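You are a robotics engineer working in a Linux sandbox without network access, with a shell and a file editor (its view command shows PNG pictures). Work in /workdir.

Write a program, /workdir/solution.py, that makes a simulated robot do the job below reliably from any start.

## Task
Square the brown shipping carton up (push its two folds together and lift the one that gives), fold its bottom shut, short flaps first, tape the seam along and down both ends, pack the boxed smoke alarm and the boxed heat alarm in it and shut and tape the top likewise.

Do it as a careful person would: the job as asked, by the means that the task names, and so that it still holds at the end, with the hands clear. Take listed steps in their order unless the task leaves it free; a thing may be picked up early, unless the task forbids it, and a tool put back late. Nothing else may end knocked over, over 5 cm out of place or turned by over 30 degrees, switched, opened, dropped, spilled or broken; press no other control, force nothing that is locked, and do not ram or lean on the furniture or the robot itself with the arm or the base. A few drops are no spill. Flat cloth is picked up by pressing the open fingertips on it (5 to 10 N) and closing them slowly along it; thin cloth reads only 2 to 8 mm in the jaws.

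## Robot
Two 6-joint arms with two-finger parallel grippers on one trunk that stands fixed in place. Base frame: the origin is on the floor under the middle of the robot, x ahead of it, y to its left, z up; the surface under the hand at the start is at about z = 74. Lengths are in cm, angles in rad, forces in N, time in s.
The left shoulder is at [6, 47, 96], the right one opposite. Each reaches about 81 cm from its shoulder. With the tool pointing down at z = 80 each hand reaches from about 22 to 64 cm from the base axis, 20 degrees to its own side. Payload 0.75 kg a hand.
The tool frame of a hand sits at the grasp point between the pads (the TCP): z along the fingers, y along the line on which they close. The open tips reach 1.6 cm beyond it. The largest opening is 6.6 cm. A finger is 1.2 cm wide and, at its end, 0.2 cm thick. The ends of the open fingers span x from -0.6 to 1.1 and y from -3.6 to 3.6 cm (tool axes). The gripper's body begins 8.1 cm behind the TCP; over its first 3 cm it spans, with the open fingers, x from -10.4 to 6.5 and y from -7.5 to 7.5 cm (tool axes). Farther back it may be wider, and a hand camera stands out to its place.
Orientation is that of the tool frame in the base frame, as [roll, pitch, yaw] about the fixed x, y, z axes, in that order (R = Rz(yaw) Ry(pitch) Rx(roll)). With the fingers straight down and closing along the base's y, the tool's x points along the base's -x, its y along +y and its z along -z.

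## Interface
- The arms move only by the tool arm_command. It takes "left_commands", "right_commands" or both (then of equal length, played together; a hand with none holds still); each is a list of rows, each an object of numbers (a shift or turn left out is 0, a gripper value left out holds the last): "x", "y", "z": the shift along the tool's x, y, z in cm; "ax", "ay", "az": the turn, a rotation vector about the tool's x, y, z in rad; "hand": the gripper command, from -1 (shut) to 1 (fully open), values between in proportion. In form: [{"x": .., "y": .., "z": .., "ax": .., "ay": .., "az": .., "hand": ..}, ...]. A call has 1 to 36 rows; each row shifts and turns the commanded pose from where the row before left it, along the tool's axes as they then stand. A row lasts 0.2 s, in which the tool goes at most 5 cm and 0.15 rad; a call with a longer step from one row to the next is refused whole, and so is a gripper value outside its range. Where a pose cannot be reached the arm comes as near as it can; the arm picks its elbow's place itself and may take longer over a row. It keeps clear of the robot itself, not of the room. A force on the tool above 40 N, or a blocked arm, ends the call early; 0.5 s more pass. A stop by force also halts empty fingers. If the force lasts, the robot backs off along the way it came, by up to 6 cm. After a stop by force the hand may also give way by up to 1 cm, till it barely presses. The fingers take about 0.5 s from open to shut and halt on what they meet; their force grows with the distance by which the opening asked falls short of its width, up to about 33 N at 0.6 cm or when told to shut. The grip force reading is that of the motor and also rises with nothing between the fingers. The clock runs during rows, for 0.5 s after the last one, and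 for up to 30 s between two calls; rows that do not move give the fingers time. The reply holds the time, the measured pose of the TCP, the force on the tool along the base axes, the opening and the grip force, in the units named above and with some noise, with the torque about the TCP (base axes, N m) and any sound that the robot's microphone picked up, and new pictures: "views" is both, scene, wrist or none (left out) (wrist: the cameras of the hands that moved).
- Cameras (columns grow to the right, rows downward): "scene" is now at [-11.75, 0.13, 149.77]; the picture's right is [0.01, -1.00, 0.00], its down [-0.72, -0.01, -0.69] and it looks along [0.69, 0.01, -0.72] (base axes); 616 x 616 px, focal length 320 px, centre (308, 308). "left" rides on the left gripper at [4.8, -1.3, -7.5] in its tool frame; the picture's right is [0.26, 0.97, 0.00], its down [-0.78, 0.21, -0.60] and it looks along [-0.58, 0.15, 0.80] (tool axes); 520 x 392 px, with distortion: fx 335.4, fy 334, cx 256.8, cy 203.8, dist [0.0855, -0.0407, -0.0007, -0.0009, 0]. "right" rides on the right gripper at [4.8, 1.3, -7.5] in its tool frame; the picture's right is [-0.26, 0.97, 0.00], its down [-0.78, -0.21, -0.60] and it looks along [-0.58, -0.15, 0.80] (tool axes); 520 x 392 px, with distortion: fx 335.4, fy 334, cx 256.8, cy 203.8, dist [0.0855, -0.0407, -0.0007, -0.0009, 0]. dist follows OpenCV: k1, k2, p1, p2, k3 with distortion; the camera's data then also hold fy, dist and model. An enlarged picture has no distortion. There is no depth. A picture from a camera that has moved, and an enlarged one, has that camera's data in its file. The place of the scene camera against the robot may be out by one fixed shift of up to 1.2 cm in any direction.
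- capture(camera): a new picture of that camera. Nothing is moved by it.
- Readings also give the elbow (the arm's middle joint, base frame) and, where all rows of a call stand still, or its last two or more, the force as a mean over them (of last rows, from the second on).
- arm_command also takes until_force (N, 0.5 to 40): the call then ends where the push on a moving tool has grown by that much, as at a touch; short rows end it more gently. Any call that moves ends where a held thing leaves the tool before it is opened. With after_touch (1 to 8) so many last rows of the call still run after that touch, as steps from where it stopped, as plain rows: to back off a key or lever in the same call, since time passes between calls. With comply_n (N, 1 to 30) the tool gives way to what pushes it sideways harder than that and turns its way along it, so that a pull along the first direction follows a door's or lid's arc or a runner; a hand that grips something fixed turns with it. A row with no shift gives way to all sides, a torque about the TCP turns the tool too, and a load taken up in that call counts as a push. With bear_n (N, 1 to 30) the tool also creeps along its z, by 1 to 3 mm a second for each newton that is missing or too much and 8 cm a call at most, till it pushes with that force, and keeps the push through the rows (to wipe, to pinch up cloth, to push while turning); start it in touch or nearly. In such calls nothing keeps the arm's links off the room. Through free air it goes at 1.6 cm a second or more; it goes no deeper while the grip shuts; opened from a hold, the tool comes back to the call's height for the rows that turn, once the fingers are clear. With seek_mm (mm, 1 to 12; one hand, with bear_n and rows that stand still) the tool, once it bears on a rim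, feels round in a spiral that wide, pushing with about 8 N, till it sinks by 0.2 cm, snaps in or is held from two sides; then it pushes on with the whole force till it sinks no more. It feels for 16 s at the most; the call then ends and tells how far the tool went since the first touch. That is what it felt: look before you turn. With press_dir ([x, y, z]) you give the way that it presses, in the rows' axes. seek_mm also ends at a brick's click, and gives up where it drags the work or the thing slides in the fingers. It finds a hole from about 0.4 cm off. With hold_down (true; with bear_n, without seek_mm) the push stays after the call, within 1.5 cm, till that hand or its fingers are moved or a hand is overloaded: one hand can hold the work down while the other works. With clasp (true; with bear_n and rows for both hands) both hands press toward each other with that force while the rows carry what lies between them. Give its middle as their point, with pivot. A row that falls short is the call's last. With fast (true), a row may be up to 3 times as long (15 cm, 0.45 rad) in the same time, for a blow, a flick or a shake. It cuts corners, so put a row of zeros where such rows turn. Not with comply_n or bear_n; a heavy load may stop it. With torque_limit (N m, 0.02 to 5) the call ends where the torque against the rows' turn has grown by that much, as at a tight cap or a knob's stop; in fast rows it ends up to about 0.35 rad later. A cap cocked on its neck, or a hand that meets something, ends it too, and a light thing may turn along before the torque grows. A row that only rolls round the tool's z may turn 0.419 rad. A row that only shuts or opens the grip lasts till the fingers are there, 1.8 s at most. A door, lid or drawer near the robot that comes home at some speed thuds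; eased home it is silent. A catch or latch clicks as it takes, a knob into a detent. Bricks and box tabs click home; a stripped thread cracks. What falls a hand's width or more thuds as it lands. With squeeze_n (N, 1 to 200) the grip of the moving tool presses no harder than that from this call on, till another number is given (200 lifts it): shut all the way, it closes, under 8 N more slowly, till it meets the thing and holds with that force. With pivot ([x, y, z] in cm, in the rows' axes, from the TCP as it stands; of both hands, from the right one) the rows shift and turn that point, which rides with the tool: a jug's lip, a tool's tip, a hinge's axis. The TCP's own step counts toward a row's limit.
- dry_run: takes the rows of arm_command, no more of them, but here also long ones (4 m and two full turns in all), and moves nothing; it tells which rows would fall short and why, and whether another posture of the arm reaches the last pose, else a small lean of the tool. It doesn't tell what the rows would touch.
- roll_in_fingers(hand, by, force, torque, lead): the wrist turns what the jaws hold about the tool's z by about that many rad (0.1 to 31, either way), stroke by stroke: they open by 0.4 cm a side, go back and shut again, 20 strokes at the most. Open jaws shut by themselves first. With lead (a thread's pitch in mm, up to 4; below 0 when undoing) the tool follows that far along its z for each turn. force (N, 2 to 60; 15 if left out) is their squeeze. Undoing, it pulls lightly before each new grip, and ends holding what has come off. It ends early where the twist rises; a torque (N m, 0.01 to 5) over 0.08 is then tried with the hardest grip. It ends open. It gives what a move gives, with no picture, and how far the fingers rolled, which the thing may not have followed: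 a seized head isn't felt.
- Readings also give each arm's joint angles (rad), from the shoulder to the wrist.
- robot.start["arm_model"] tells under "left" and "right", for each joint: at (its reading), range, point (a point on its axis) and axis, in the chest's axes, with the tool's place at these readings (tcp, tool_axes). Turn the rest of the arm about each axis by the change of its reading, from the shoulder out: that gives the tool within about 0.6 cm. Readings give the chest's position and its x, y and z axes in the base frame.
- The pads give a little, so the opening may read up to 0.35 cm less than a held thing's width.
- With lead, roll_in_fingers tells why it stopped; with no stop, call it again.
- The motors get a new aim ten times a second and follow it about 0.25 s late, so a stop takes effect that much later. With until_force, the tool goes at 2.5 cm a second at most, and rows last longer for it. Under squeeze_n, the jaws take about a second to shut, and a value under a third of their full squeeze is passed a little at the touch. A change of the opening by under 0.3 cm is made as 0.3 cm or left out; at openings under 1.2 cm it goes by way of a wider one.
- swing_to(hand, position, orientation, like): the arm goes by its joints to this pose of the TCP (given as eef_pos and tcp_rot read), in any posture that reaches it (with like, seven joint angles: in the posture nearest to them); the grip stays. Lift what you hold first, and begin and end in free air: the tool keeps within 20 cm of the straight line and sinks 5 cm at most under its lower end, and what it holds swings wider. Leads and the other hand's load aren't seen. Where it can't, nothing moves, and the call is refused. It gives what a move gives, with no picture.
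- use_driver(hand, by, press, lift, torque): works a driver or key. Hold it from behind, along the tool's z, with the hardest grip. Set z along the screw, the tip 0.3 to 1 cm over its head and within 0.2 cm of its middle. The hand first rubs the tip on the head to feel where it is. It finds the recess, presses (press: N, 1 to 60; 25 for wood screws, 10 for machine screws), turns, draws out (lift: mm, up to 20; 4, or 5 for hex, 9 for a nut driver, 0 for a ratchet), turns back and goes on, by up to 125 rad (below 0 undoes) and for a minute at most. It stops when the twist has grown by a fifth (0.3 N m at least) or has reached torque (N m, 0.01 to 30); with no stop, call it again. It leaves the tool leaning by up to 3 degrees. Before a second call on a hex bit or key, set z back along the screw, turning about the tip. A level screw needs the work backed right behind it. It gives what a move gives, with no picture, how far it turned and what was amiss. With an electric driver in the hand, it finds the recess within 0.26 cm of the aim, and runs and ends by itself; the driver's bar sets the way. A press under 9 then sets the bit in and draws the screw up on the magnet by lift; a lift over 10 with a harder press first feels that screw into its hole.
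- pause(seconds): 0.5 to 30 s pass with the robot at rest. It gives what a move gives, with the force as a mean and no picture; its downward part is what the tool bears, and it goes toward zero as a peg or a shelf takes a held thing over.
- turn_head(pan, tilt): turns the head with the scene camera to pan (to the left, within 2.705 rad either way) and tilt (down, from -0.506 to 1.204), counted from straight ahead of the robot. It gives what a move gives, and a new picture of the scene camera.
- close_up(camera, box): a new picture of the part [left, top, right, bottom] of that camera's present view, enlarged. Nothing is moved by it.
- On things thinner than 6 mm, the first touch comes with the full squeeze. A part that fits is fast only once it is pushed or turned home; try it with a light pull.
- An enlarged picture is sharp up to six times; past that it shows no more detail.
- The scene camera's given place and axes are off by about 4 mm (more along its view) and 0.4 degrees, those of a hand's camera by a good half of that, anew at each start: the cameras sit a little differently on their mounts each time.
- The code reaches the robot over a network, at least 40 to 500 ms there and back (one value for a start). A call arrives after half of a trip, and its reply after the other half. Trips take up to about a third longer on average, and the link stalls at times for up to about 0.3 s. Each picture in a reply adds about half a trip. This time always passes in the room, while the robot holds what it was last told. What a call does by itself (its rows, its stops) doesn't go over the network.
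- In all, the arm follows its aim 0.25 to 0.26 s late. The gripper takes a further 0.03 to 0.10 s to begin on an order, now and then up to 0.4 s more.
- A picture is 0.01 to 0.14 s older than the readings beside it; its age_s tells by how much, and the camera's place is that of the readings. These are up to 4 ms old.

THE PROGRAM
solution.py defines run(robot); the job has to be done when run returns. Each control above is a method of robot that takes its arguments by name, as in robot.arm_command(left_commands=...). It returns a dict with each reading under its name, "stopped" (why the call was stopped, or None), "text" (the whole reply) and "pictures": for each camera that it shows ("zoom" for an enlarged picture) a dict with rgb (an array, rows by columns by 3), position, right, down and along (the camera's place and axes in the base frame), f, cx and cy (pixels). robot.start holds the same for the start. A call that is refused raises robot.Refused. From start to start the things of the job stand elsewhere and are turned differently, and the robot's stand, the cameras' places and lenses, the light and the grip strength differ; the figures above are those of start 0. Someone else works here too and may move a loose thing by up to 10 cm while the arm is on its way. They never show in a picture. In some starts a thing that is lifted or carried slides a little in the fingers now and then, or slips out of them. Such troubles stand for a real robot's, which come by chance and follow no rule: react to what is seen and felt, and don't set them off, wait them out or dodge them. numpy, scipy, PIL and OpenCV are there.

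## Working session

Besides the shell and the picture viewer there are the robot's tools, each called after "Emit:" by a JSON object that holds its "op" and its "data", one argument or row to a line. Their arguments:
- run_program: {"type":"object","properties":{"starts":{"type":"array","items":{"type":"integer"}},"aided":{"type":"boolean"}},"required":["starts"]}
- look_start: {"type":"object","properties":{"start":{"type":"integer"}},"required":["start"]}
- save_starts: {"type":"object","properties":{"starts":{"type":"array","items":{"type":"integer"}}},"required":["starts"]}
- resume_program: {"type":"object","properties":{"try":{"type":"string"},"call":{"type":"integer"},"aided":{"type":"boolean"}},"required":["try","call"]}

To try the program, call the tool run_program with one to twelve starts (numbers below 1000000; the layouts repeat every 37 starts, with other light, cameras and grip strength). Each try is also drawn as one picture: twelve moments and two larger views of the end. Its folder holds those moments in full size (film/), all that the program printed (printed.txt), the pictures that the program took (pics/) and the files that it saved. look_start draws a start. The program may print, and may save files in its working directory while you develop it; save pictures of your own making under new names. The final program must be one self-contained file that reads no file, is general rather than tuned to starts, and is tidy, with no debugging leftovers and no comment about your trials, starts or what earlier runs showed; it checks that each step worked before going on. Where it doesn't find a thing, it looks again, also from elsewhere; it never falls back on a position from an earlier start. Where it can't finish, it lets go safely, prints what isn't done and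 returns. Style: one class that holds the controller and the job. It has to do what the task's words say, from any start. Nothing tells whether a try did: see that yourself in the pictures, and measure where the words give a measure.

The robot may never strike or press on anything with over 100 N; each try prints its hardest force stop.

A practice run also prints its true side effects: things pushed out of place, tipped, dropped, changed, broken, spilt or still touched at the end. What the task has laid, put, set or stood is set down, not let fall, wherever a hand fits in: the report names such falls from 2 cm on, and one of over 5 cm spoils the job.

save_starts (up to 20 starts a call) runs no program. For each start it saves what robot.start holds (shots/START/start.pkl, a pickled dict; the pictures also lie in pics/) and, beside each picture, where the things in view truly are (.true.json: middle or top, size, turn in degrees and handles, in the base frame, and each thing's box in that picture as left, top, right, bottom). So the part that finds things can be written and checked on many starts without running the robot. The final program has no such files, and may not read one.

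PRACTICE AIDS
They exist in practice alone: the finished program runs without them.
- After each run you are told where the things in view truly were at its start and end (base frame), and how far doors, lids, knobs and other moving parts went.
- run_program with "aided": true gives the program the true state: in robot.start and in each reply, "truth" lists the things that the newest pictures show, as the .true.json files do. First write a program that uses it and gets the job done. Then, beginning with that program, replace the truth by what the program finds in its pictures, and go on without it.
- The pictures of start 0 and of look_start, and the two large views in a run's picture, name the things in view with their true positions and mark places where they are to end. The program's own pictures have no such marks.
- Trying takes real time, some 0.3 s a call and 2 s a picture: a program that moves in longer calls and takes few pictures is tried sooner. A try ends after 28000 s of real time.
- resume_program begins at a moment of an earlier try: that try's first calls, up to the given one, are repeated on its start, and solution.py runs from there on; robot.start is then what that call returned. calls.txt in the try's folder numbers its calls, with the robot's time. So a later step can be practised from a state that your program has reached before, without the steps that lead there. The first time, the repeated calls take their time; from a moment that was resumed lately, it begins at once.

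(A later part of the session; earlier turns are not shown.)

Emit:
{"op": "run_program", "data": {
  "starts": [81,82,83,84,85,86,87,88,89,90,91,92],
  "aided": true
}}

```text
start 81: the program ran to its end; ended at 959 s after 467 calls; force stops 0; side effects: none; picture: runs/133_start81/film.png
truly, at the start (base frame, cm): brown shipping carton middle [46.4, -9.3, 74.2], turned -88.0 degrees; boxed smoke alarm middle [32.0, 12.8, 79.2], turned -106.0 degrees; brown shipping carton inside top [40.7, -9.5, 82.8], turned -88.0 degrees; boxed heat alarm middle [59.5, 14.0, 79.2], turned -62.0 degrees; brown shipping carton left bottom flap middle [36.0, -6.2, 74.9], turned to 0.0 degrees (shut 90.0, open 0.0); brown shipping carton front bottom flap middle [35.8, -9.7, 74.2], turned to 0.0 degrees (shut 90.0, open 0.0); brown shipping carton back bottom flap middle [36.5, -26.7, 75.2], turned to 0.0 degrees (shut 90.0, open 0.0); brown shipping carton left wall middle [46.3, -5.8, 74.9], turned to 2.0 degrees (shut 90.0, open 0.0); brown shipping carton back wall middle [47.1, -26.3, 75.2], turned to 178.0 degrees (shut 90.0, open 0.0); brown shipping carton left top flap middle [56.5, -5.4, 74.9], turned to 0.0 degrees (shut 90.0, open 0.0)
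truly, at the end (base frame, cm): brown shipping carton middle [43.4, -7.9, 80.5], turned -43.0 degrees; boxed smoke alarm middle [41.6, -17.5, 79.9], turned 138.0 degrees; boxed heat alarm middle [33.4, -9.8, 79.9], turned -42.0 degrees; brown shipping carton back top flap middle [34.5, -17.5, 86.8], turned to 90.0 degrees (shut 90.0, open 0.0); brown shipping carton right top flap middle [43.3, -19.6, 86.4], turned to 89.7 degrees (shut 90.0, open 0.0); brown shipping carton back wall middle [31.6, -20.7, 80.5], turned to 90.2 degrees (shut 90.0, open 0.0); brown shipping carton right wall middle [46.4, -22.5, 80.5], turned to 89.8 degrees (shut 90.0, open 0.0); brown shipping carton front top flap middle [40.4, -11.0, 86.8], turned to 90.0 degrees (shut 90.0, open 0.0); brown shipping carton left top flap middle [31.7, -8.9, 86.4], turned to 89.7 degrees (shut 90.0, open 0.0); red tape gun middle [48.7, -48.6, 76.9], turned 4.0 degrees
truly, parts that move: brown shipping carton left bottom flap turns from 90 (shut) to 0 (open) degrees: 0 at the start, 0 to 103.2 on the way, 89.7 at the end; brown shipping carton front bottom flap turns from 90 (shut) to 0 (open) degrees: 0 at the start, -3.6 to 90.3 on the way, 90 at the end; brown shipping carton back bottom flap turns from 90 (shut) to 0 (open) degrees: 0 at the start, -4 to 90.3 on the way, 90 at the end; brown shipping carton left wall turns from 90 (shut) to 0 (open) degrees: 2 at the start, 2 to 134.8 on the way, 89.8 at the end; brown shipping carton back wall turns from 90 (shut) to 0 (open) degrees: 178 at the start, 45.2 to 178 on the way, 90.2 at the end; brown shipping carton left top flap turns from 90 (shut) to 0 (open) degrees: 0 at the start, 0 to 97.9 on the way, 89.7 at the end; brown shipping carton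 back top flap turns from 90 (shut) to 0 (open) degrees: 0 at the start, -7.1 to 90.3 on the way, 90 at the end; brown shipping carton front top flap turns from 90 (shut) to 0 (open) degrees: 0 at the start, -7.5 to 90.3 on the way, 90 at the end
467 end  | (37.5 -14.3 80.5|47) wall - B - - - 90 T 90 90 90 90

start 82: the program ran to its end; ended at 804 s after 451 calls; force stops 0; side effects: none; picture: runs/133_start82/film.png
truly, at the start (base frame, cm): brown shipping carton middle [43.1, -10.9, 74.2], turned -87.0 degrees; boxed smoke alarm middle [37.8, 15.8, 79.2], turned 49.0 degrees; brown shipping carton inside top [37.4, -11.1, 82.8], turned -87.0 degrees; boxed heat alarm middle [59.3, 13.3, 79.2], turned 152.0 degrees; brown shipping carton left bottom flap middle [32.7, -7.9, 74.9], turned to 0.0 degrees (shut 90.0, open 0.0); brown shipping carton front bottom flap middle [32.5, -11.4, 74.2], turned to 0.0 degrees (shut 90.0, open 0.0); brown shipping carton back bottom flap middle [33.4, -28.4, 75.2], turned to 0.0 degrees (shut 90.0, open 0.0); brown shipping carton left wall middle [42.9, -7.4, 74.9], turned to 2.0 degrees (shut 90.0, open 0.0); brown shipping carton back wall middle [44.0, -27.8, 75.2], turned to 178.0 degrees (shut 90.0, open 0.0); brown shipping carton left top flap middle [53.2, -6.8, 74.9], turned to 0.0 degrees (shut 90.0, open 0.0); brown shipping carton front top flap middle [53.7, -10.3, 74.2], turned to 0.0 degrees (shut 90.0, open 0.0); brown shipping carton back top flap middle [54.6, -27.3, 75.2], turned to 0.0 degrees (shut 90.0, open 0.0); carton leaflet middle [71.0, -19.4, 87.3], turned -94.0 degrees
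truly, at the end (base frame, cm): brown shipping carton middle [43.1, -8.0, 80.5], turned -41.0 degrees; brown shipping carton back top flap middle [34.5, -17.8, 86.8], turned to 90.1 degrees (shut 90.0, open 0.0); brown shipping carton right top flap middle [43.3, -19.7, 86.4], turned to 90.0 degrees (shut 90.0, open 0.0); brown shipping carton back wall middle [31.7, -21.1, 80.5], turned to 90.1 degrees (shut 90.0, open 0.0); brown shipping carton front top flap middle [40.3, -11.3, 86.8], turned to 90.3 degrees (shut 90.0, open 0.0); brown shipping carton right wall middle [46.5, -22.6, 80.5], turned to 89.9 degrees (shut 90.0, open 0.0); brown shipping carton left top flap middle [31.5, -9.4, 86.4], turned to 90.0 degrees (shut 90.0, open 0.0); red tape gun middle [42.9, -53.6, 76.9], turned 5.0 degrees
truly, parts that move: brown shipping carton left bottom flap turns from 90 (shut) to 0 (open) degrees: 0 at the start, 0 to 103.1 on the way, 89.7 at the end; brown shipping carton front bottom flap turns from 90 (shut) to 0 (open) degrees: 0 at the start, -4.2 to 90.3 on the way, 90 at the end; brown shipping carton back bottom flap turns from 90 (shut) to 0 (open) degrees: 0 at the start, -3.8 to 90.3 on the way, 90 at the end; brown shipping carton left wall turns from 90 (shut) to 0 (open) degrees: 2 at the start, 2 to 135 on the way, 89.9 at the end; brown shipping carton back wall turns from 90 (shut) to 0 (open) degrees: 178 at the start, 45 to 178 on the way, 90.1 at the end; brown shipping carton left top flap turns from 90 (shut) to 0 (open) degrees: 0 at the start, 0 to 98 on the way, 90 at the end; brown shipping carton front top flap turns from 90 (shut) to 0 (open) degrees: 0 at the start, -7.4 to 90.3 on the way, 90.3 at the end; brown shipping carton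 back top flap turns from 90 (shut) to 0 (open) degrees: 0 at the start, -8.6 to 90.3 on the way, 90.1 at the end
451 end  | (37.4 -14.6 80.5|49) wall - B - - - 90 T 90 90 90 90

start 83: the program ran to its end; ended at 908 s after 491 calls; force stops 0; side effects: none; picture: runs/133_start83/film.png
truly, at the start (base frame, cm): brown shipping carton middle [46.1, -9.7, 74.2], turned -98.0 degrees; boxed smoke alarm middle [32.3, 16.8, 79.2], turned -132.0 degrees; brown shipping carton inside top [40.4, -8.9, 82.8], turned -98.0 degrees; boxed heat alarm middle [53.5, 13.1, 79.2], turned -31.0 degrees; brown shipping carton left bottom flap middle [36.4, -4.8, 74.9], turned to 0.0 degrees (shut 90.0, open 0.0); brown shipping carton front bottom flap middle [35.5, -8.2, 74.2], turned to 0.0 degrees (shut 90.0, open 0.0); brown shipping carton back bottom flap middle [33.2, -25.0, 75.2], turned to 0.0 degrees (shut 90.0, open 0.0); brown shipping carton left wall middle [46.6, -6.2, 74.9], turned to 2.0 degrees (shut 90.0, open 0.0); brown shipping carton back wall middle [43.7, -26.5, 75.2], turned to 178.0 degrees (shut 90.0, open 0.0); brown shipping carton left top flap middle [56.7, -7.7, 74.9], turned to 0.0 degrees (shut 90.0, open 0.0); brown shipping carton front top flap middle [56.6, -11.2, 74.2], turned to 0.0 degrees (shut 90.0, open 0.0); brown shipping carton back top flap middle [54.2, -28.0, 75.2], turned to 0.0 degrees (shut 90.0, open 0.0)
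truly, at the end (base frame, cm): brown shipping carton middle [42.4, -7.8, 80.5], turned -43.0 degrees; brown shipping carton back top flap middle [33.6, -17.4, 86.8], turned to 89.6 degrees (shut 90.0, open 0.0); brown shipping carton right top flap middle [42.3, -19.5, 86.4], turned to 89.8 degrees (shut 90.0, open 0.0); brown shipping carton back wall middle [30.7, -20.6, 80.5], turned to 90.3 degrees (shut 90.0, open 0.0); brown shipping carton right wall middle [45.5, -22.4, 80.5], turned to 89.7 degrees (shut 90.0, open 0.0); brown shipping carton front top flap middle [39.5, -10.9, 86.8], turned to 90.1 degrees (shut 90.0, open 0.0); brown shipping carton left top flap middle [30.8, -8.8, 86.4], turned to 89.8 degrees (shut 90.0, open 0.0); red tape gun middle [48.4, -48.6, 76.9], turned 5.0 degrees
truly, parts that move: brown shipping carton left bottom flap turns from 90 (shut) to 0 (open) degrees: 0 at the start, 0 to 101 on the way, 89.7 at the end; brown shipping carton front bottom flap turns from 90 (shut) to 0 (open) degrees: 0 at the start, -2.7 to 90.3 on the way, 90 at the end; brown shipping carton back bottom flap turns from 90 (shut) to 0 (open) degrees: 0 at the start, -4.8 to 90.3 on the way, 90 at the end; brown shipping carton left wall turns from 90 (shut) to 0 (open) degrees: 2 at the start, 2 to 135 on the way, 89.7 at the end; brown shipping carton back wall turns from 90 (shut) to 0 (open) degrees: 178 at the start, 45 to 178 on the way, 90.3 at the end; brown shipping carton left top flap turns from 90 (shut) to 0 (open) degrees: 0 at the start, 0 to 98 on the way, 89.8 at the end; brown shipping carton front top flap turns from 90 (shut) to 0 (open) degrees: 0 at the start, -7.8 to 90.3 on the way, 90.1 at the end; brown shipping carton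 back top flap turns from 90 (shut) to 0 (open) degrees: 0 at the start, -5.2 to 90.3 on the way, 89.6 at the end
491 end  | (36.5 -14.2 80.5|47) wall - B - - - 90 T 90 90 90 90

start 84: the program ran to its end; ended at 927 s after 470 calls; force stops 0; side effects: none; picture: runs/133_start84/film.png
truly, at the start (base frame, cm): boxed smoke alarm middle [45.8, 6.5, 79.2], turned -18.0 degrees; brown shipping carton inside top [35.1, -12.5, 82.8], turned -91.0 degrees; boxed heat alarm middle [57.1, 18.6, 79.2], turned 166.0 degrees; brown shipping carton left bottom flap middle [30.6, -8.9, 74.9], turned to 0.0 degrees (shut 90.0, open 0.0); brown shipping carton front bottom flap middle [30.2, -12.4, 74.2], turned to 0.0 degrees (shut 90.0, open 0.0); brown shipping carton left wall middle [40.9, -9.1, 74.9], turned to 2.0 degrees (shut 90.0, open 0.0); brown shipping carton back bottom flap middle [29.8, -29.4, 75.2], turned to 0.0 degrees (shut 90.0, open 0.0); brown shipping carton back wall middle [40.5, -29.6, 75.2], turned to 178.0 degrees (shut 90.0, open 0.0); brown shipping carton left top flap middle [51.1, -9.3, 74.9], turned to 0.0 degrees (shut 90.0, open 0.0); brown shipping carton front top flap middle [51.4, -12.8, 74.2], turned to 0.0 degrees (shut 90.0, open 0.0); brown shipping carton back top flap middle [51.1, -29.8, 75.2], turned to 0.0 degrees (shut 90.0, open 0.0)
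truly, at the end (base frame, cm): brown shipping carton middle [43.8, -7.4, 80.5], turned -41.0 degrees; brown shipping carton back top flap middle [35.3, -17.3, 86.8], turned to 90.0 degrees (shut 90.0, open 0.0); brown shipping carton right top flap middle [44.1, -19.1, 86.4], turned to 89.8 degrees (shut 90.0, open 0.0); brown shipping carton back wall middle [32.5, -20.5, 80.5], turned to 90.2 degrees (shut 90.0, open 0.0); brown shipping carton front top flap middle [41.0, -10.6, 86.8], turned to 90.0 degrees (shut 90.0, open 0.0); brown shipping carton right wall middle [47.4, -21.9, 80.5], turned to 89.8 degrees (shut 90.0, open 0.0); brown shipping carton left top flap middle [32.2, -8.8, 86.4], turned to 89.8 degrees (shut 90.0, open 0.0); red tape gun middle [48.3, -53.5, 76.9], turned 4.0 degrees
truly, parts that move: brown shipping carton left bottom flap turns from 90 (shut) to 0 (open) degrees: 0 at the start, 0 to 101.7 on the way, 89.7 at the end; brown shipping carton front bottom flap turns from 90 (shut) to 0 (open) degrees: 0 at the start, -3.8 to 90.3 on the way, 90 at the end; brown shipping carton left wall turns from 90 (shut) to 0 (open) degrees: 2 at the start, 2 to 135 on the way, 89.8 at the end; brown shipping carton back bottom flap turns from 90 (shut) to 0 (open) degrees: 0 at the start, -4.7 to 90.3 on the way, 90 at the end; brown shipping carton back wall turns from 90 (shut) to 0 (open) degrees: 178 at the start, 45 to 178 on the way, 90.2 at the end; brown shipping carton left top flap turns from 90 (shut) to 0 (open) degrees: 0 at the start, 0 to 97.5 on the way, 89.8 at the end; brown shipping carton front top flap turns from 90 (shut) to 0 (open) degrees: 0 at the start, -8.5 to 90.1 on the way, 90 at the end; brown shipping carton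 back top flap turns from 90 (shut) to 0 (open) degrees: 0 at the start, -7.1 to 90.3 on the way, 90 at the end
470 end  | (38.1 -13.9 80.5|49) wall - B - - - 90 T 90 90 90 90

start 85: the program ran to its end; ended at 859 s after 473 calls; force stops 0; side effects: none; picture: runs/133_start85/film.png
truly, at the start (base frame, cm): brown shipping carton middle [36.3, -10.9, 74.2], turned -80.0 degrees; boxed smoke alarm middle [34.7, 11.5, 79.2], turned 169.0 degrees; brown shipping carton inside top [30.7, -11.9, 82.8], turned -80.0 degrees; boxed heat alarm middle [53.6, 9.1, 79.2], turned 33.0 degrees; brown shipping carton left bottom flap middle [25.6, -9.2, 74.9], turned to 0.0 degrees (shut 90.0, open 0.0); brown shipping carton back bottom flap middle [28.7, -29.5, 75.2], turned to 0.0 degrees (shut 90.0, open 0.0); brown shipping carton left wall middle [35.7, -7.5, 74.9], turned to 2.0 degrees (shut 90.0, open 0.0); brown shipping carton front bottom flap middle [25.9, -12.7, 74.2], turned to 0.0 degrees (shut 90.0, open 0.0); brown shipping carton back wall middle [39.2, -27.7, 75.2], turned to 178.0 degrees (shut 90.0, open 0.0); brown shipping carton left top flap middle [45.8, -5.7, 74.9], turned to 0.0 degrees (shut 90.0, open 0.0); brown shipping carton back top flap middle [49.7, -25.9, 75.2], turned to 0.0 degrees (shut 90.0, open 0.0); brown shipping carton front top flap middle [46.8, -9.1, 74.2], turned to 0.0 degrees (shut 90.0, open 0.0)
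truly, at the end (base frame, cm): brown shipping carton middle [43.6, -7.7, 80.5], turned -40.0 degrees; boxed smoke alarm middle [41.8, -18.0, 79.9], turned 141.0 degrees; brown shipping carton inside top [38.0, -14.3, 74.8], turned -40.0 degrees; boxed heat alarm middle [33.0, -10.5, 79.9], turned -41.0 degrees; brown shipping carton back top flap middle [35.3, -17.8, 86.8], turned to 89.8 degrees (shut 90.0, open 0.0); brown shipping carton right top flap middle [44.0, -19.5, 86.4], turned to 89.7 degrees (shut 90.0, open 0.0); brown shipping carton back wall middle [32.5, -21.0, 80.5], turned to 90.7 degrees (shut 90.0, open 0.0); brown shipping carton front top flap middle [40.8, -11.0, 86.8], turned to 90.0 degrees (shut 90.0, open 0.0); brown shipping carton right wall middle [47.4, -22.2, 80.5], turned to 89.3 degrees (shut 90.0, open 0.0); brown shipping carton left top flap middle [32.1, -9.2, 86.4], turned to 89.7 degrees (shut 90.0, open 0.0); red tape gun middle [48.3, -53.7, 76.9], turned 4.0 degrees
truly, parts that move: brown shipping carton left bottom flap turns from 90 (shut) to 0 (open) degrees: 0 at the start, 0 to 97.8 on the way, 89.7 at the end; brown shipping carton back bottom flap turns from 90 (shut) to 0 (open) degrees: 0 at the start, -3.6 to 90 on the way, 90 at the end; brown shipping carton left wall turns from 90 (shut) to 0 (open) degrees: 2 at the start, 2 to 134.8 on the way, 89.3 at the end; brown shipping carton front bottom flap turns from 90 (shut) to 0 (open) degrees: 0 at the start, -4.6 to 90.3 on the way, 90 at the end; brown shipping carton back wall turns from 90 (shut) to 0 (open) degrees: 178 at the start, 45.2 to 178 on the way, 90.7 at the end; brown shipping carton left top flap turns from 90 (shut) to 0 (open) degrees: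 0 at the start, 0 to 96.6 on the way, 89.7 at the end; brown shipping carton back top flap turns from 90 (shut) to 0 (open) degrees: 0 at the start, -8.2 to 90.3 on the way, 89.8 at the end; brown shipping carton front top flap turns from 90 (shut) to 0 (open) degrees: 0 at the start, -8.2 to 90 on the way, 90 at the end
473 end  | (38.0 -14.3 80.5|49) wall - B - - - 90 T 90 90 90 90

start 86: the program ran to its end; ended at 939 s after 471 calls; force stops 0; side effects: none; picture: runs/133_start86/film.png
truly, at the start (base frame, cm): brown shipping carton middle [38.1, -1.3, 74.2], turned -72.0 degrees; boxed smoke alarm middle [32.3, 28.4, 79.2], turned 97.0 degrees; brown shipping carton inside top [32.7, -3.1, 82.8], turned -72.0 degrees; boxed heat alarm middle [46.7, 20.5, 79.2], turned 4.0 degrees; brown shipping carton left wall middle [37.0, 2.0, 74.9], turned to 2.0 degrees (shut 90.0, open 0.0); brown shipping carton left bottom flap middle [27.3, -1.2, 74.9], turned to 0.0 degrees (shut 90.0, open 0.0); brown shipping carton front bottom flap middle [28.0, -4.6, 74.2], turned to 0.0 degrees (shut 90.0, open 0.0); brown shipping carton back wall middle [43.4, -17.5, 75.2], turned to 178.0 degrees (shut 90.0, open 0.0); brown shipping carton left top flap middle [46.7, 5.2, 74.9], turned to 0.0 degrees (shut 90.0, open 0.0); brown shipping carton back bottom flap middle [33.2, -20.8, 75.2], turned to 0.0 degrees (shut 90.0, open 0.0); brown shipping carton front top flap middle [48.2, 2.0, 74.2], turned to 0.0 degrees (shut 90.0, open 0.0); brown shipping carton back top flap middle [53.5, -14.2, 75.2], turned to 0.0 degrees (shut 90.0, open 0.0); carton leaflet middle [74.9, -8.7, 87.3], turned -100.0 degrees
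truly, at the end (base frame, cm): brown shipping carton middle [43.7, -8.6, 80.5], turned -44.0 degrees; boxed smoke alarm middle [42.0, -18.9, 79.9], turned -46.0 degrees; boxed heat alarm middle [33.5, -11.1, 79.9], turned 135.0 degrees; brown shipping carton back top flap middle [34.9, -18.2, 86.8], turned to 89.5 degrees (shut 90.0, open 0.0); brown shipping carton right top flap middle [43.3, -20.5, 86.4], turned to 89.9 degrees (shut 90.0, open 0.0); brown shipping carton back wall middle [31.9, -21.3, 80.5], turned to 91.4 degrees (shut 90.0, open 0.0); brown shipping carton right wall middle [46.5, -23.5, 80.5], turned to 88.6 degrees (shut 90.0, open 0.0); brown shipping carton front top flap middle [40.7, -11.7, 86.8], turned to 90.1 degrees (shut 90.0, open 0.0); brown shipping carton left top flap middle [32.2, -9.4, 86.4], turned to 89.9 degrees (shut 90.0, open 0.0); red tape gun middle [48.3, -43.1, 76.9], turned 9.0 degrees
truly, parts that move: brown shipping carton left wall turns from 90 (shut) to 0 (open) degrees: 2 at the start, 2 to 135 on the way, 88.6 at the end; brown shipping carton left bottom flap turns from 90 (shut) to 0 (open) degrees: 0 at the start, 0 to 101.3 on the way, 89.7 at the end; brown shipping carton front bottom flap turns from 90 (shut) to 0 (open) degrees: 0 at the start, -2 to 90.3 on the way, 90 at the end; brown shipping carton back wall turns from 90 (shut) to 0 (open) degrees: 178 at the start, 45 to 178 on the way, 91.4 at the end; brown shipping carton left top flap turns from 90 (shut) to 0 (open) degrees: 0 at the start, 0 to 97.9 on the way, 89.9 at the end; brown shipping carton back bottom flap turns from 90 (shut) to 0 (open) degrees: 0 at the start, -4.7 to 90.3 on the way, 90 at the end; brown shipping carton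 front top flap turns from 90 (shut) to 0 (open) degrees: 0 at the start, -9 to 90.3 on the way, 90.1 at the end; brown shipping carton back top flap turns from 90 (shut) to 0 (open) degrees: 0 at the start, -5.5 to 90.3 on the way, 89.5 at the end
471 end  | (37.8 -14.9 80.5|46) wall - B - - - 90 T 90 90 90 90

start 87: the program ran to its end; ended at 824 s after 459 calls; force stops 0; side effects: none; picture: runs/133_start87/film.png
truly, at the start (base frame, cm): boxed smoke alarm middle [39.9, 18.9, 79.2], turned -73.0 degrees; brown shipping carton inside top [35.4, -8.9, 82.8], turned -70.0 degrees; boxed heat alarm middle [56.1, 23.4, 79.2], turned 140.0 degrees; brown shipping carton left bottom flap middle [29.9, -7.1, 74.9], turned to 0.0 degrees (shut 90.0, open 0.0); brown shipping carton front bottom flap middle [30.8, -10.6, 74.2], turned to 0.0 degrees (shut 90.0, open 0.0); brown shipping carton left wall middle [39.6, -3.7, 74.9], turned to 2.0 degrees (shut 90.0, open 0.0); brown shipping carton back bottom flap middle [36.5, -26.6, 75.2], turned to 0.0 degrees (shut 90.0, open 0.0); brown shipping carton back wall middle [46.5, -23.0, 75.2], turned to 178.0 degrees (shut 90.0, open 0.0); brown shipping carton left top flap middle [49.2, -0.3, 74.9], turned to 0.0 degrees (shut 90.0, open 0.0); brown shipping carton front top flap middle [50.8, -3.4, 74.2], turned to 0.0 degrees (shut 90.0, open 0.0); brown shipping carton back top flap middle [56.5, -19.4, 75.2], turned to 0.0 degrees (shut 90.0, open 0.0); red tape gun middle [42.4, -43.8, 76.9], turned 5.0 degrees
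truly, at the end (base frame, cm): brown shipping carton middle [43.7, -8.2, 80.5], turned -44.0 degrees; brown shipping carton back top flap middle [34.8, -17.7, 86.8], turned to 90.1 degrees (shut 90.0, open 0.0); brown shipping carton right top flap middle [43.4, -19.9, 86.4], turned to 90.0 degrees (shut 90.0, open 0.0); brown shipping carton back wall middle [31.8, -20.8, 80.5], turned to 90.3 degrees (shut 90.0, open 0.0); red tape gun middle [42.7, -42.9, 76.9], turned 14.0 degrees; brown shipping carton right wall middle [46.5, -22.9, 80.5], turned to 89.7 degrees (shut 90.0, open 0.0); brown shipping carton front top flap middle [40.7, -11.3, 86.8], turned to 90.3 degrees (shut 90.0, open 0.0); brown shipping carton left top flap middle [32.1, -9.0, 86.4], turned to 90.0 degrees (shut 90.0, open 0.0)
truly, parts that move: brown shipping carton left bottom flap turns from 90 (shut) to 0 (open) degrees: 0 at the start, 0 to 102.5 on the way, 89.7 at the end; brown shipping carton front bottom flap turns from 90 (shut) to 0 (open) degrees: 0 at the start, -2.4 to 90.3 on the way, 90 at the end; brown shipping carton left wall turns from 90 (shut) to 0 (open) degrees: 2 at the start, 2 to 135 on the way, 89.7 at the end; brown shipping carton back bottom flap turns from 90 (shut) to 0 (open) degrees: 0 at the start, -2.7 to 90.3 on the way, 90 at the end; brown shipping carton back wall turns from 90 (shut) to 0 (open) degrees: 178 at the start, 45 to 178 on the way, 90.3 at the end; brown shipping carton left top flap turns from 90 (shut) to 0 (open) degrees: 0 at the start, 0 to 97.9 on the way, 90 at the end; brown shipping carton front top flap turns from 90 (shut) to 0 (open) degrees: 0 at the start, -6.5 to 90.3 on the way, 90.3 at the end; brown shipping carton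 back top flap turns from 90 (shut) to 0 (open) degrees: 0 at the start, -6.9 to 90.3 on the way, 90.1 at the end
459 end  | (37.8 -14.5 80.5|46) wall - B - - - 90 T 90 90 90 90

start 88: the program ran to its end; ended at 928 s after 492 calls; force stops 0; side effects: none; picture: runs/133_start88/film.png
truly, at the start (base frame, cm): boxed smoke alarm middle [47.3, -0.1, 79.2], turned 152.0 degrees; brown shipping carton inside top [41.7, -20.9, 82.8], turned -114.0 degrees; boxed heat alarm middle [54.2, 11.0, 79.2], turned 1.0 degrees; brown shipping carton front bottom flap middle [37.2, -18.9, 74.2], turned to 0.0 degrees (shut 90.0, open 0.0); brown shipping carton left bottom flap middle [39.0, -15.9, 74.9], turned to 0.0 degrees (shut 90.0, open 0.0); brown shipping carton left wall middle [48.4, -20.1, 74.9], turned to 2.0 degrees (shut 90.0, open 0.0); brown shipping carton back bottom flap middle [30.3, -34.4, 75.2], turned to 0.0 degrees (shut 90.0, open 0.0); brown shipping carton back wall middle [39.9, -38.8, 75.2], turned to 178.0 degrees (shut 90.0, open 0.0); brown shipping carton left top flap middle [57.7, -24.3, 74.9], turned to 0.0 degrees (shut 90.0, open 0.0); brown shipping carton front top flap middle [56.6, -27.6, 74.2], turned to 0.0 degrees (shut 90.0, open 0.0); brown shipping carton back top flap middle [49.6, -43.1, 75.2], turned to 0.0 degrees (shut 90.0, open 0.0); carton leaflet middle [74.8, -26.7, 87.3], turned -99.0 degrees
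truly, at the end (base frame, cm): brown shipping carton middle [43.1, -7.4, 80.5], turned -41.0 degrees; boxed smoke alarm middle [41.1, -17.3, 79.9], turned 139.0 degrees; brown shipping carton inside top [37.4, -14.0, 74.8], turned -41.0 degrees; boxed heat alarm middle [32.9, -9.9, 79.9], turned -41.0 degrees; brown shipping carton back top flap middle [34.5, -17.3, 86.8], turned to 90.2 degrees (shut 90.0, open 0.0); brown shipping carton right top flap middle [43.3, -19.1, 86.4], turned to 90.0 degrees (shut 90.0, open 0.0); brown shipping carton back wall middle [31.7, -20.5, 80.5], turned to 90.1 degrees (shut 90.0, open 0.0); brown shipping carton right wall middle [46.5, -22.0, 80.5], turned to 89.9 degrees (shut 90.0, open 0.0); brown shipping carton front top flap middle [40.2, -10.7, 86.8], turned to 90.3 degrees (shut 90.0, open 0.0); brown shipping carton left top flap middle [31.4, -8.8, 86.4], turned to 90.0 degrees (shut 90.0, open 0.0)
truly, parts that move: brown shipping carton front bottom flap turns from 90 (shut) to 0 (open) degrees: 0 at the start, -4.4 to 90.3 on the way, 90 at the end; brown shipping carton left bottom flap turns from 90 (shut) to 0 (open) degrees: 0 at the start, 0 to 102.1 on the way, 89.7 at the end; brown shipping carton left wall turns from 90 (shut) to 0 (open) degrees: 2 at the start, 2 to 135 on the way, 89.9 at the end; brown shipping carton back bottom flap turns from 90 (shut) to 0 (open) degrees: 0 at the start, -3.7 to 90.3 on the way, 90 at the end; brown shipping carton back wall turns from 90 (shut) to 0 (open) degrees: 178 at the start, 45 to 178 on the way, 90.1 at the end; brown shipping carton left top flap turns from 90 (shut) to 0 (open) degrees: 0 at the start, 0 to 97.9 on the way, 90 at the end; brown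 shipping carton front top flap turns from 90 (shut) to 0 (open) degrees: 0 at the start, -8.6 to 90.3 on the way, 90.3 at the end; brown shipping carton back top flap turns from 90 (shut) to 0 (open) degrees: 0 at the start, -8.2 to 90.3 on the way, 90.2 at the end
492 end  | (37.4 -13.9 80.5|49) wall - B - - - 90 T 90 90 90 90

start 89: the program ran to its end; ended at 1015 s after 460 calls; force stops 0; side effects: none; picture: runs/133_start89/film.png
truly, at the start (base frame, cm): brown shipping carton middle [42.2, -13.6, 74.2], turned -95.0 degrees; boxed smoke alarm middle [35.0, 18.5, 79.2], turned -89.0 degrees; brown shipping carton inside top [36.5, -13.0, 82.8], turned -95.0 degrees; boxed heat alarm middle [52.0, 17.8, 79.2], turned -13.0 degrees; brown shipping carton left bottom flap middle [32.3, -9.1, 74.9], turned to 0.0 degrees (shut 90.0, open 0.0); brown shipping carton front bottom flap middle [31.6, -12.5, 74.2], turned to 0.0 degrees (shut 90.0, open 0.0); brown shipping carton back bottom flap middle [30.0, -29.5, 75.2], turned to 0.0 degrees (shut 90.0, open 0.0); brown shipping carton left wall middle [42.5, -10.1, 74.9], turned to 2.0 degrees (shut 90.0, open 0.0); brown shipping carton back wall middle [40.6, -30.5, 75.2], turned to 178.0 degrees (shut 90.0, open 0.0); brown shipping carton left top flap middle [52.7, -11.0, 74.9], turned to 0.0 degrees (shut 90.0, open 0.0); brown shipping carton front top flap middle [52.8, -14.6, 74.2], turned to 0.0 degrees (shut 90.0, open 0.0); brown shipping carton back top flap middle [51.2, -31.5, 75.2], turned to 0.0 degrees (shut 90.0, open 0.0)
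truly, at the end (base frame, cm): brown shipping carton middle [43.4, -8.3, 80.5], turned -43.0 degrees; boxed smoke alarm middle [41.5, -18.3, 79.9], turned 135.0 degrees; boxed heat alarm middle [33.4, -10.4, 79.9], turned 135.0 degrees; brown shipping carton back top flap middle [34.6, -17.9, 86.8], turned to 90.2 degrees (shut 90.0, open 0.0); brown shipping carton right top flap middle [43.3, -20.0, 86.4], turned to 90.0 degrees (shut 90.0, open 0.0); brown shipping carton back wall middle [31.7, -21.1, 80.5], turned to 90.2 degrees (shut 90.0, open 0.0); brown shipping carton right wall middle [46.5, -22.9, 80.5], turned to 89.8 degrees (shut 90.0, open 0.0); brown shipping carton front top flap middle [40.5, -11.5, 86.8], turned to 90.3 degrees (shut 90.0, open 0.0); brown shipping carton left top flap middle [31.7, -9.4, 86.4], turned to 90.0 degrees (shut 90.0, open 0.0); red tape gun middle [43.3, -54.1, 76.9], turned 3.0 degrees
truly, parts that move: brown shipping carton left bottom flap turns from 90 (shut) to 0 (open) degrees: 0 at the start, 0 to 103.1 on the way, 89.7 at the end; brown shipping carton front bottom flap turns from 90 (shut) to 0 (open) degrees: 0 at the start, -3.2 to 90.3 on the way, 90 at the end; brown shipping carton back bottom flap turns from 90 (shut) to 0 (open) degrees: 0 at the start, -5.1 to 90.3 on the way, 90 at the end; brown shipping carton left wall turns from 90 (shut) to 0 (open) degrees: 2 at the start, 2 to 135 on the way, 89.8 at the end; brown shipping carton back wall turns from 90 (shut) to 0 (open) degrees: 178 at the start, 45 to 178 on the way, 90.2 at the end; brown shipping carton left top flap turns from 90 (shut) to 0 (open) degrees: 0 at the start, 0 to 97.9 on the way, 90 at the end; brown shipping carton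 front top flap turns from 90 (shut) to 0 (open) degrees: 0 at the start, -9.2 to 90.3 on the way, 90.3 at the end; brown shipping carton back top flap turns from 90 (shut) to 0 (open) degrees: 0 at the start, -7.8 to 90.3 on the way, 90.2 at the end
460 end  | (37.5 -14.7 80.5|47) wall - B - - - 90 T 90 90 90 90

start 90: the program ran to its end; ended at 929 s after 505 calls; force stops 0; side effects: ab dustcap was pushed out of place; ab cover was pushed out of place; picture: runs/133_start90/film.png
truly, at the start (base frame, cm): brown shipping carton middle [31.1, -21.2, 74.2], turned -83.0 degrees; boxed smoke alarm middle [31.4, 2.4, 79.2], turned -2.0 degrees; brown shipping carton inside top [25.5, -22.0, 82.8], turned -83.0 degrees; boxed heat alarm middle [49.2, 7.4, 79.2], turned -175.0 degrees; brown shipping carton left wall middle [30.7, -17.7, 74.9], turned to 2.0 degrees (shut 90.0, open 0.0); brown shipping carton left top flap middle [40.8, -16.4, 74.9], turned to 0.0 degrees (shut 90.0, open 0.0); brown shipping carton left bottom flap middle [20.5, -19.1, 74.9], turned to 0.0 degrees (shut 90.0, open 0.0); brown shipping carton back wall middle [33.3, -38.1, 75.2], turned to 178.0 degrees (shut 90.0, open 0.0); brown shipping carton front top flap middle [41.7, -19.8, 74.2], turned to 0.0 degrees (shut 90.0, open 0.0); brown shipping carton back top flap middle [43.9, -36.7, 75.2], turned to 0.0 degrees (shut 90.0, open 0.0); brown shipping carton back bottom flap middle [22.8, -39.4, 75.2], turned to 0.0 degrees (shut 90.0, open 0.0)
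truly, at the end (base frame, cm): brown shipping carton middle [43.4, -7.8, 80.5], turned -43.0 degrees; boxed smoke alarm middle [41.5, -18.0, 79.9], turned -46.0 degrees; brown shipping carton inside top [37.6, -14.2, 74.8], turned -43.0 degrees; boxed heat alarm middle [33.4, -10.0, 79.9], turned -45.0 degrees; brown shipping carton back top flap middle [34.6, -17.5, 86.8], turned to 90.2 degrees (shut 90.0, open 0.0); brown shipping carton right top flap middle [43.4, -19.6, 86.4], turned to 90.0 degrees (shut 90.0, open 0.0); brown shipping carton back wall middle [31.7, -20.6, 80.5], turned to 90.3 degrees (shut 90.0, open 0.0); brown shipping carton right wall middle [46.5, -22.5, 80.5], turned to 89.7 degrees (shut 90.0, open 0.0); brown shipping carton front top flap middle [40.5, -11.0, 86.8], turned to 90.3 degrees (shut 90.0, open 0.0); brown shipping carton left top flap middle [31.8, -8.9, 86.4], turned to 90.0 degrees (shut 90.0, open 0.0); red tape gun middle [37.9, -64.3, 76.9], turned 2.0 degrees
truly, parts that move: brown shipping carton left wall turns from 90 (shut) to 0 (open) degrees: 2 at the start, 2 to 134.9 on the way, 89.7 at the end; brown shipping carton left top flap turns from 90 (shut) to 0 (open) degrees: 0 at the start, 0 to 97.9 on the way, 90 at the end; brown shipping carton left bottom flap turns from 90 (shut) to 0 (open) degrees: 0 at the start, 0 to 100.1 on the way, 89.8 at the end; brown shipping carton back wall turns from 90 (shut) to 0 (open) degrees: 178 at the start, 45.1 to 178 on the way, 90.3 at the end; brown shipping carton front top flap turns from 90 (shut) to 0 (open) degrees: 0 at the start, -9.1 to 90.3 on the way, 90.3 at the end; brown shipping carton back top flap turns from 90 (shut) to 0 (open) degrees: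 0 at the start, -6.9 to 90.3 on the way, 90.2 at the end; brown shipping carton back bottom flap turns from 90 (shut) to 0 (open) degrees: 0 at the start, -4.9 to 90.3 on the way, 90 at the end; brown shipping carton front bottom flap turns from 90 (shut) to 0 (open) degrees: 0 at the start, -3 to 90.3 on the way, 90 at the end
  HEARD 256 heard: thud
  return _methods._mean(a, axis=axis, dtype=dtype,
  ret = ret.dtype.type(ret / rcount)
257 retry tape a thing slipped out of the fingers thud | (nan nan nan|nan) wall - B - - - - T - - - -
267 fallen tape gun (35.6 -80.9 74.0|396) 0.33 0.94  
505 end  | (37.5 -14.2 80.5|47) wall - B - - - 90 T 90 90 90 90

start 91: the program ran to its end; ended at 878 s after 474 calls; force stops 0; side effects: none; picture: runs/133_start91/film.png
truly, at the start (base frame, cm): boxed smoke alarm middle [39.9, 11.8, 79.2], turned 75.0 degrees; brown shipping carton inside top [32.5, -16.3, 82.8], turned -77.0 degrees; boxed heat alarm middle [52.1, 14.0, 79.2], turned -132.0 degrees; brown shipping carton left bottom flap middle [27.3, -13.9, 74.9], turned to 0.0 degrees (shut 90.0, open 0.0); brown shipping carton left wall middle [37.2, -11.6, 74.9], turned to 2.0 degrees (shut 90.0, open 0.0); brown shipping carton front bottom flap middle [27.7, -17.4, 74.2], turned to 0.0 degrees (shut 90.0, open 0.0); brown shipping carton left top flap middle [47.2, -9.3, 74.9], turned to 0.0 degrees (shut 90.0, open 0.0); brown shipping carton front top flap middle [48.4, -12.6, 74.2], turned to 0.0 degrees (shut 90.0, open 0.0); brown shipping carton back bottom flap middle [31.5, -34.0, 75.2], turned to 0.0 degrees (shut 90.0, open 0.0); brown shipping carton back wall middle [41.9, -31.6, 75.2], turned to 178.0 degrees (shut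 90.0, open 0.0); brown shipping carton back top flap middle [52.2, -29.2, 75.2], turned to 0.0 degrees (shut 90.0, open 0.0)
truly, at the end (base frame, cm): brown shipping carton middle [43.0, -7.9, 80.5], turned -42.0 degrees; brown shipping carton back top flap middle [34.2, -17.6, 86.8], turned to 89.9 degrees (shut 90.0, open 0.0); brown shipping carton right top flap middle [43.0, -19.6, 86.4], turned to 89.7 degrees (shut 90.0, open 0.0); brown shipping carton back wall middle [31.3, -20.8, 80.5], turned to 90.1 degrees (shut 90.0, open 0.0); brown shipping carton front top flap middle [40.1, -11.1, 86.8], turned to 89.9 degrees (shut 90.0, open 0.0); brown shipping carton right wall middle [46.2, -22.6, 80.5], turned to 89.9 degrees (shut 90.0, open 0.0); brown shipping carton left top flap middle [31.3, -9.1, 86.4], turned to 89.7 degrees (shut 90.0, open 0.0); red tape gun middle [43.3, -53.7, 76.9], turned 5.0 degrees
truly, parts that move: brown shipping carton left bottom flap turns from 90 (shut) to 0 (open) degrees: 0 at the start, 0 to 100.1 on the way, 89.7 at the end; brown shipping carton left wall turns from 90 (shut) to 0 (open) degrees: 2 at the start, 2 to 134.3 on the way, 89.9 at the end; brown shipping carton front bottom flap turns from 90 (shut) to 0 (open) degrees: 0 at the start, -4.7 to 90.3 on the way, 90 at the end; brown shipping carton left top flap turns from 90 (shut) to 0 (open) degrees: 0 at the start, 0 to 97.7 on the way, 89.7 at the end; brown shipping carton front top flap turns from 90 (shut) to 0 (open) degrees: 0 at the start, -7.9 to 90.1 on the way, 89.9 at the end; brown shipping carton back bottom flap turns from 90 (shut) to 0 (open) degrees: 0 at the start, -3.5 to 90.1 on the way, 90 at the end; brown shipping carton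 back wall turns from 90 (shut) to 0 (open) degrees: 178 at the start, 45.7 to 178 on the way, 90.1 at the end; brown shipping carton back top flap turns from 90 (shut) to 0 (open) degrees: 0 at the start, -9.6 to 90.3 on the way, 89.9 at the end
474 end  | (37.1 -14.4 80.5|48) wall - B - - - 90 T 90 90 90 90

start 92: the program ran to its end; ended at 835 s after 466 calls; force stops 0; side effects: none; picture: runs/133_start92/film.png
truly, at the start (base frame, cm): brown shipping carton middle [44.0, -5.5, 74.2], turned -90.0 degrees; boxed smoke alarm middle [48.3, 14.7, 79.2], turned -145.0 degrees; brown shipping carton inside top [38.3, -5.5, 82.8], turned -90.0 degrees; boxed heat alarm middle [48.6, 25.2, 79.2], turned 161.0 degrees; brown shipping carton front bottom flap middle [33.4, -5.5, 74.2], turned to 0.0 degrees (shut 90.0, open 0.0); brown shipping carton left bottom flap middle [33.8, -2.0, 74.9], turned to 0.0 degrees (shut 90.0, open 0.0); brown shipping carton left wall middle [44.0, -2.0, 74.9], turned to 2.0 degrees (shut 90.0, open 0.0); brown shipping carton back bottom flap middle [33.4, -22.5, 75.2], turned to 0.0 degrees (shut 90.0, open 0.0); brown shipping carton left top flap middle [54.2, -2.0, 74.9], turned to 0.0 degrees (shut 90.0, open 0.0); brown shipping carton back wall middle [44.0, -22.5, 75.2], turned to 178.0 degrees (shut 90.0, open 0.0); brown shipping carton front top flap middle [54.6, -5.5, 74.2], turned to 0.0 degrees (shut 90.0, open 0.0); brown shipping carton back top flap middle [54.6, -22.5, 75.2], turned to 0.0 degrees (shut 90.0, open 0.0)
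truly, at the end (base frame, cm): brown shipping carton middle [44.0, -7.4, 80.5], turned -42.0 degrees; boxed smoke alarm middle [42.2, -16.8, 80.0], turned -38.0 degrees; boxed heat alarm middle [34.0, -9.7, 80.0], turned 140.0 degrees; brown shipping carton back top flap middle [35.4, -17.2, 86.9], turned to 89.9 degrees (shut 90.0, open 0.0); brown shipping carton right top flap middle [44.1, -19.1, 86.5], turned to 89.7 degrees (shut 90.0, open 0.0); brown shipping carton back wall middle [32.5, -20.4, 80.6], turned to 90.3 degrees (shut 90.0, open 0.0); brown shipping carton right wall middle [47.4, -22.0, 80.6], turned to 89.7 degrees (shut 90.0, open 0.0); brown shipping carton front top flap middle [41.1, -10.6, 86.8], turned to 90.0 degrees (shut 90.0, open 0.0); brown shipping carton left top flap middle [32.4, -8.7, 86.5], turned to 89.7 degrees (shut 90.0, open 0.0); red tape gun middle [48.4, -48.0, 76.9], turned 4.0 degrees
truly, parts that move: brown shipping carton front bottom flap turns from 90 (shut) to 0 (open) degrees: 0 at the start, -3.4 to 90 on the way, 89.6 at the end; brown shipping carton left bottom flap turns from 90 (shut) to 0 (open) degrees: 0 at the start, -0.1 to 97.4 on the way, 89.7 at the end; brown shipping carton left wall turns from 90 (shut) to 0 (open) degrees: 2 at the start, 2 to 134.1 on the way, 89.7 at the end; brown shipping carton back bottom flap turns from 90 (shut) to 0 (open) degrees: 0 at the start, -2 to 90.3 on the way, 89.6 at the end; brown shipping carton left top flap turns from 90 (shut) to 0 (open) degrees: 0 at the start, 0 to 97.7 on the way, 89.7 at the end; brown shipping carton back wall turns from 90 (shut) to 0 (open) degrees: 178 at the start, 45.9 to 178 on the way, 90.3 at the end; brown shipping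 carton front top flap turns from 90 (shut) to 0 (open) degrees: 0 at the start, -6.5 to 90.1 on the way, 90 at the end; brown shipping carton back top flap turns from 90 (shut) to 0 (open) degrees: 0 at the start, -4.9 to 90.3 on the way, 89.9 at the end
466 end  | (38.2 -13.9 80.5|49) wall - B - - - - T 90 90 90 90
```

```bash
cd /workdir; grep -n -B14 -A16 "HEARD 256" runs/133_start90/log.txt | cut -c1-190; sed -n 246,260p runs/133_start90/calls.txt; ls runs/133_start90 | grep "g2[4-7]"
```

```text
130-236 roll [-10.    1.6  -5. ] [-0.2  -0.06 -0.36] rip 
131-237 roll [-2.8  1.2 -5. ] [-0.04 -0.18 -0.09] rip, rip 
132-237 on top  
133-242 roll [ 9.2  1.1 35. ] [ 0.36 -0.42  0.67] rip, rip, rip, rip, rip 
134-243 roll [11.1  1.8 50. ] [ 0.25 -0.27  0.27] rip 
135-244 roll [11.9  1.8 56. ] [0.29 0.1  0.22]  
136-245 roll [12.4  1.8 56. ] [ 0.18  0.73 -1.05]  
137-246 roll [12.9  1.8 56. ] [ 0.21  0.82 -1.12]  
138-246 far edge  
139-247 roll [12.9 -1.  65. ] [ 0.48 -0.41  0.61] rip 
140-248 roll [12.5 -4.8 65. ] [ 0.75 -0.13  0.9 ] rip 
141-249 roll [12.4 -5.7 56. ] [ 0.65 -0.21  0.8 ]  
142-250 roll [12.4 -5.7 48. ] [ 0.74 -0.14  0.58] snap 
143-251 roll [15.4  6.  30. ] [ 0.24 -0.21  0.27]  
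144:  HEARD 256 heard: thud
145-  TEXT 256 stopped in row 5 (right hand): the held thing left the tool; the commanded pose is now the measured one
146-257 retry tape a thing slipped out of the fingers thud | (nan nan nan|nan) wall - B - - - - T - - - -
147-262 seen carton (37.7 -14.5 94.8|50) 0.93 64.83  ERR 0.29 -0.33 0.7 | (37.5 -14.2 88.9|49) wall 90 B 90 90 90 90 T - - 1 -
148-263 taped 0.58  
149-267 fallen tape gun (35.6 -80.9 74.0|396) 0.33 0.94  
150-271 seen tape gun (35.5 -80.5 74.0|5) 0.94  
151-274 q arrival 0.64 [ 0.3  -0.26  0.5 ]  
152-276 still (35.5 -80.5 74.0|5) (35.5 -80.6 74.0|5) 104.63 104.70 0.94  
153-277 q arrival 0.10 [0.01 0.02 0.09]  
154-282 q arrival 0.34 [0.09 0.17 0.28]  
155-285 q down [76.04  0.07  5.07  4.  ]  
156-286 q down [75.85  0.07  3.69  8.1 ]  
157-287 q down [75.85  0.27  9.59 12.  ]  
158-292 seen tape gun (37.3 -64.4 74.0|2) 0.93  ERR -0.29 -0.10 0.2
159-== 292 t=534 6 turning the carton over
160-293 seen carton (37.8 -14.5 94.8|50) 0.93 62.29  ERR 0.31 -0.37 0.8 | (37.5 -14.2 88.9|49) wall 90 B 90 90 90 90 T - - 1 -
246 446.3 s arm_command
247 448.1 s arm_command
248 449.8 s arm_command
249 451.4 s arm_command
250 452.9 s arm_command
251 456.6 s arm_command
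252 458.5 s arm_command
253 462.6 s arm_command
254 464.4 s arm_command
255 471.9 s arm_command
256 474.0 s arm_command
257 474.2 s close_up
258 475.9 s arm_command
259 477.0 s arm_command
260 479.2 s arm_command
g257_retry.json
g257_retry.png
g262_carton.json
g262_carton.png
g271_tape_gun.json
g271_tape_gun.png
g276_still.json
g276_still.png
```

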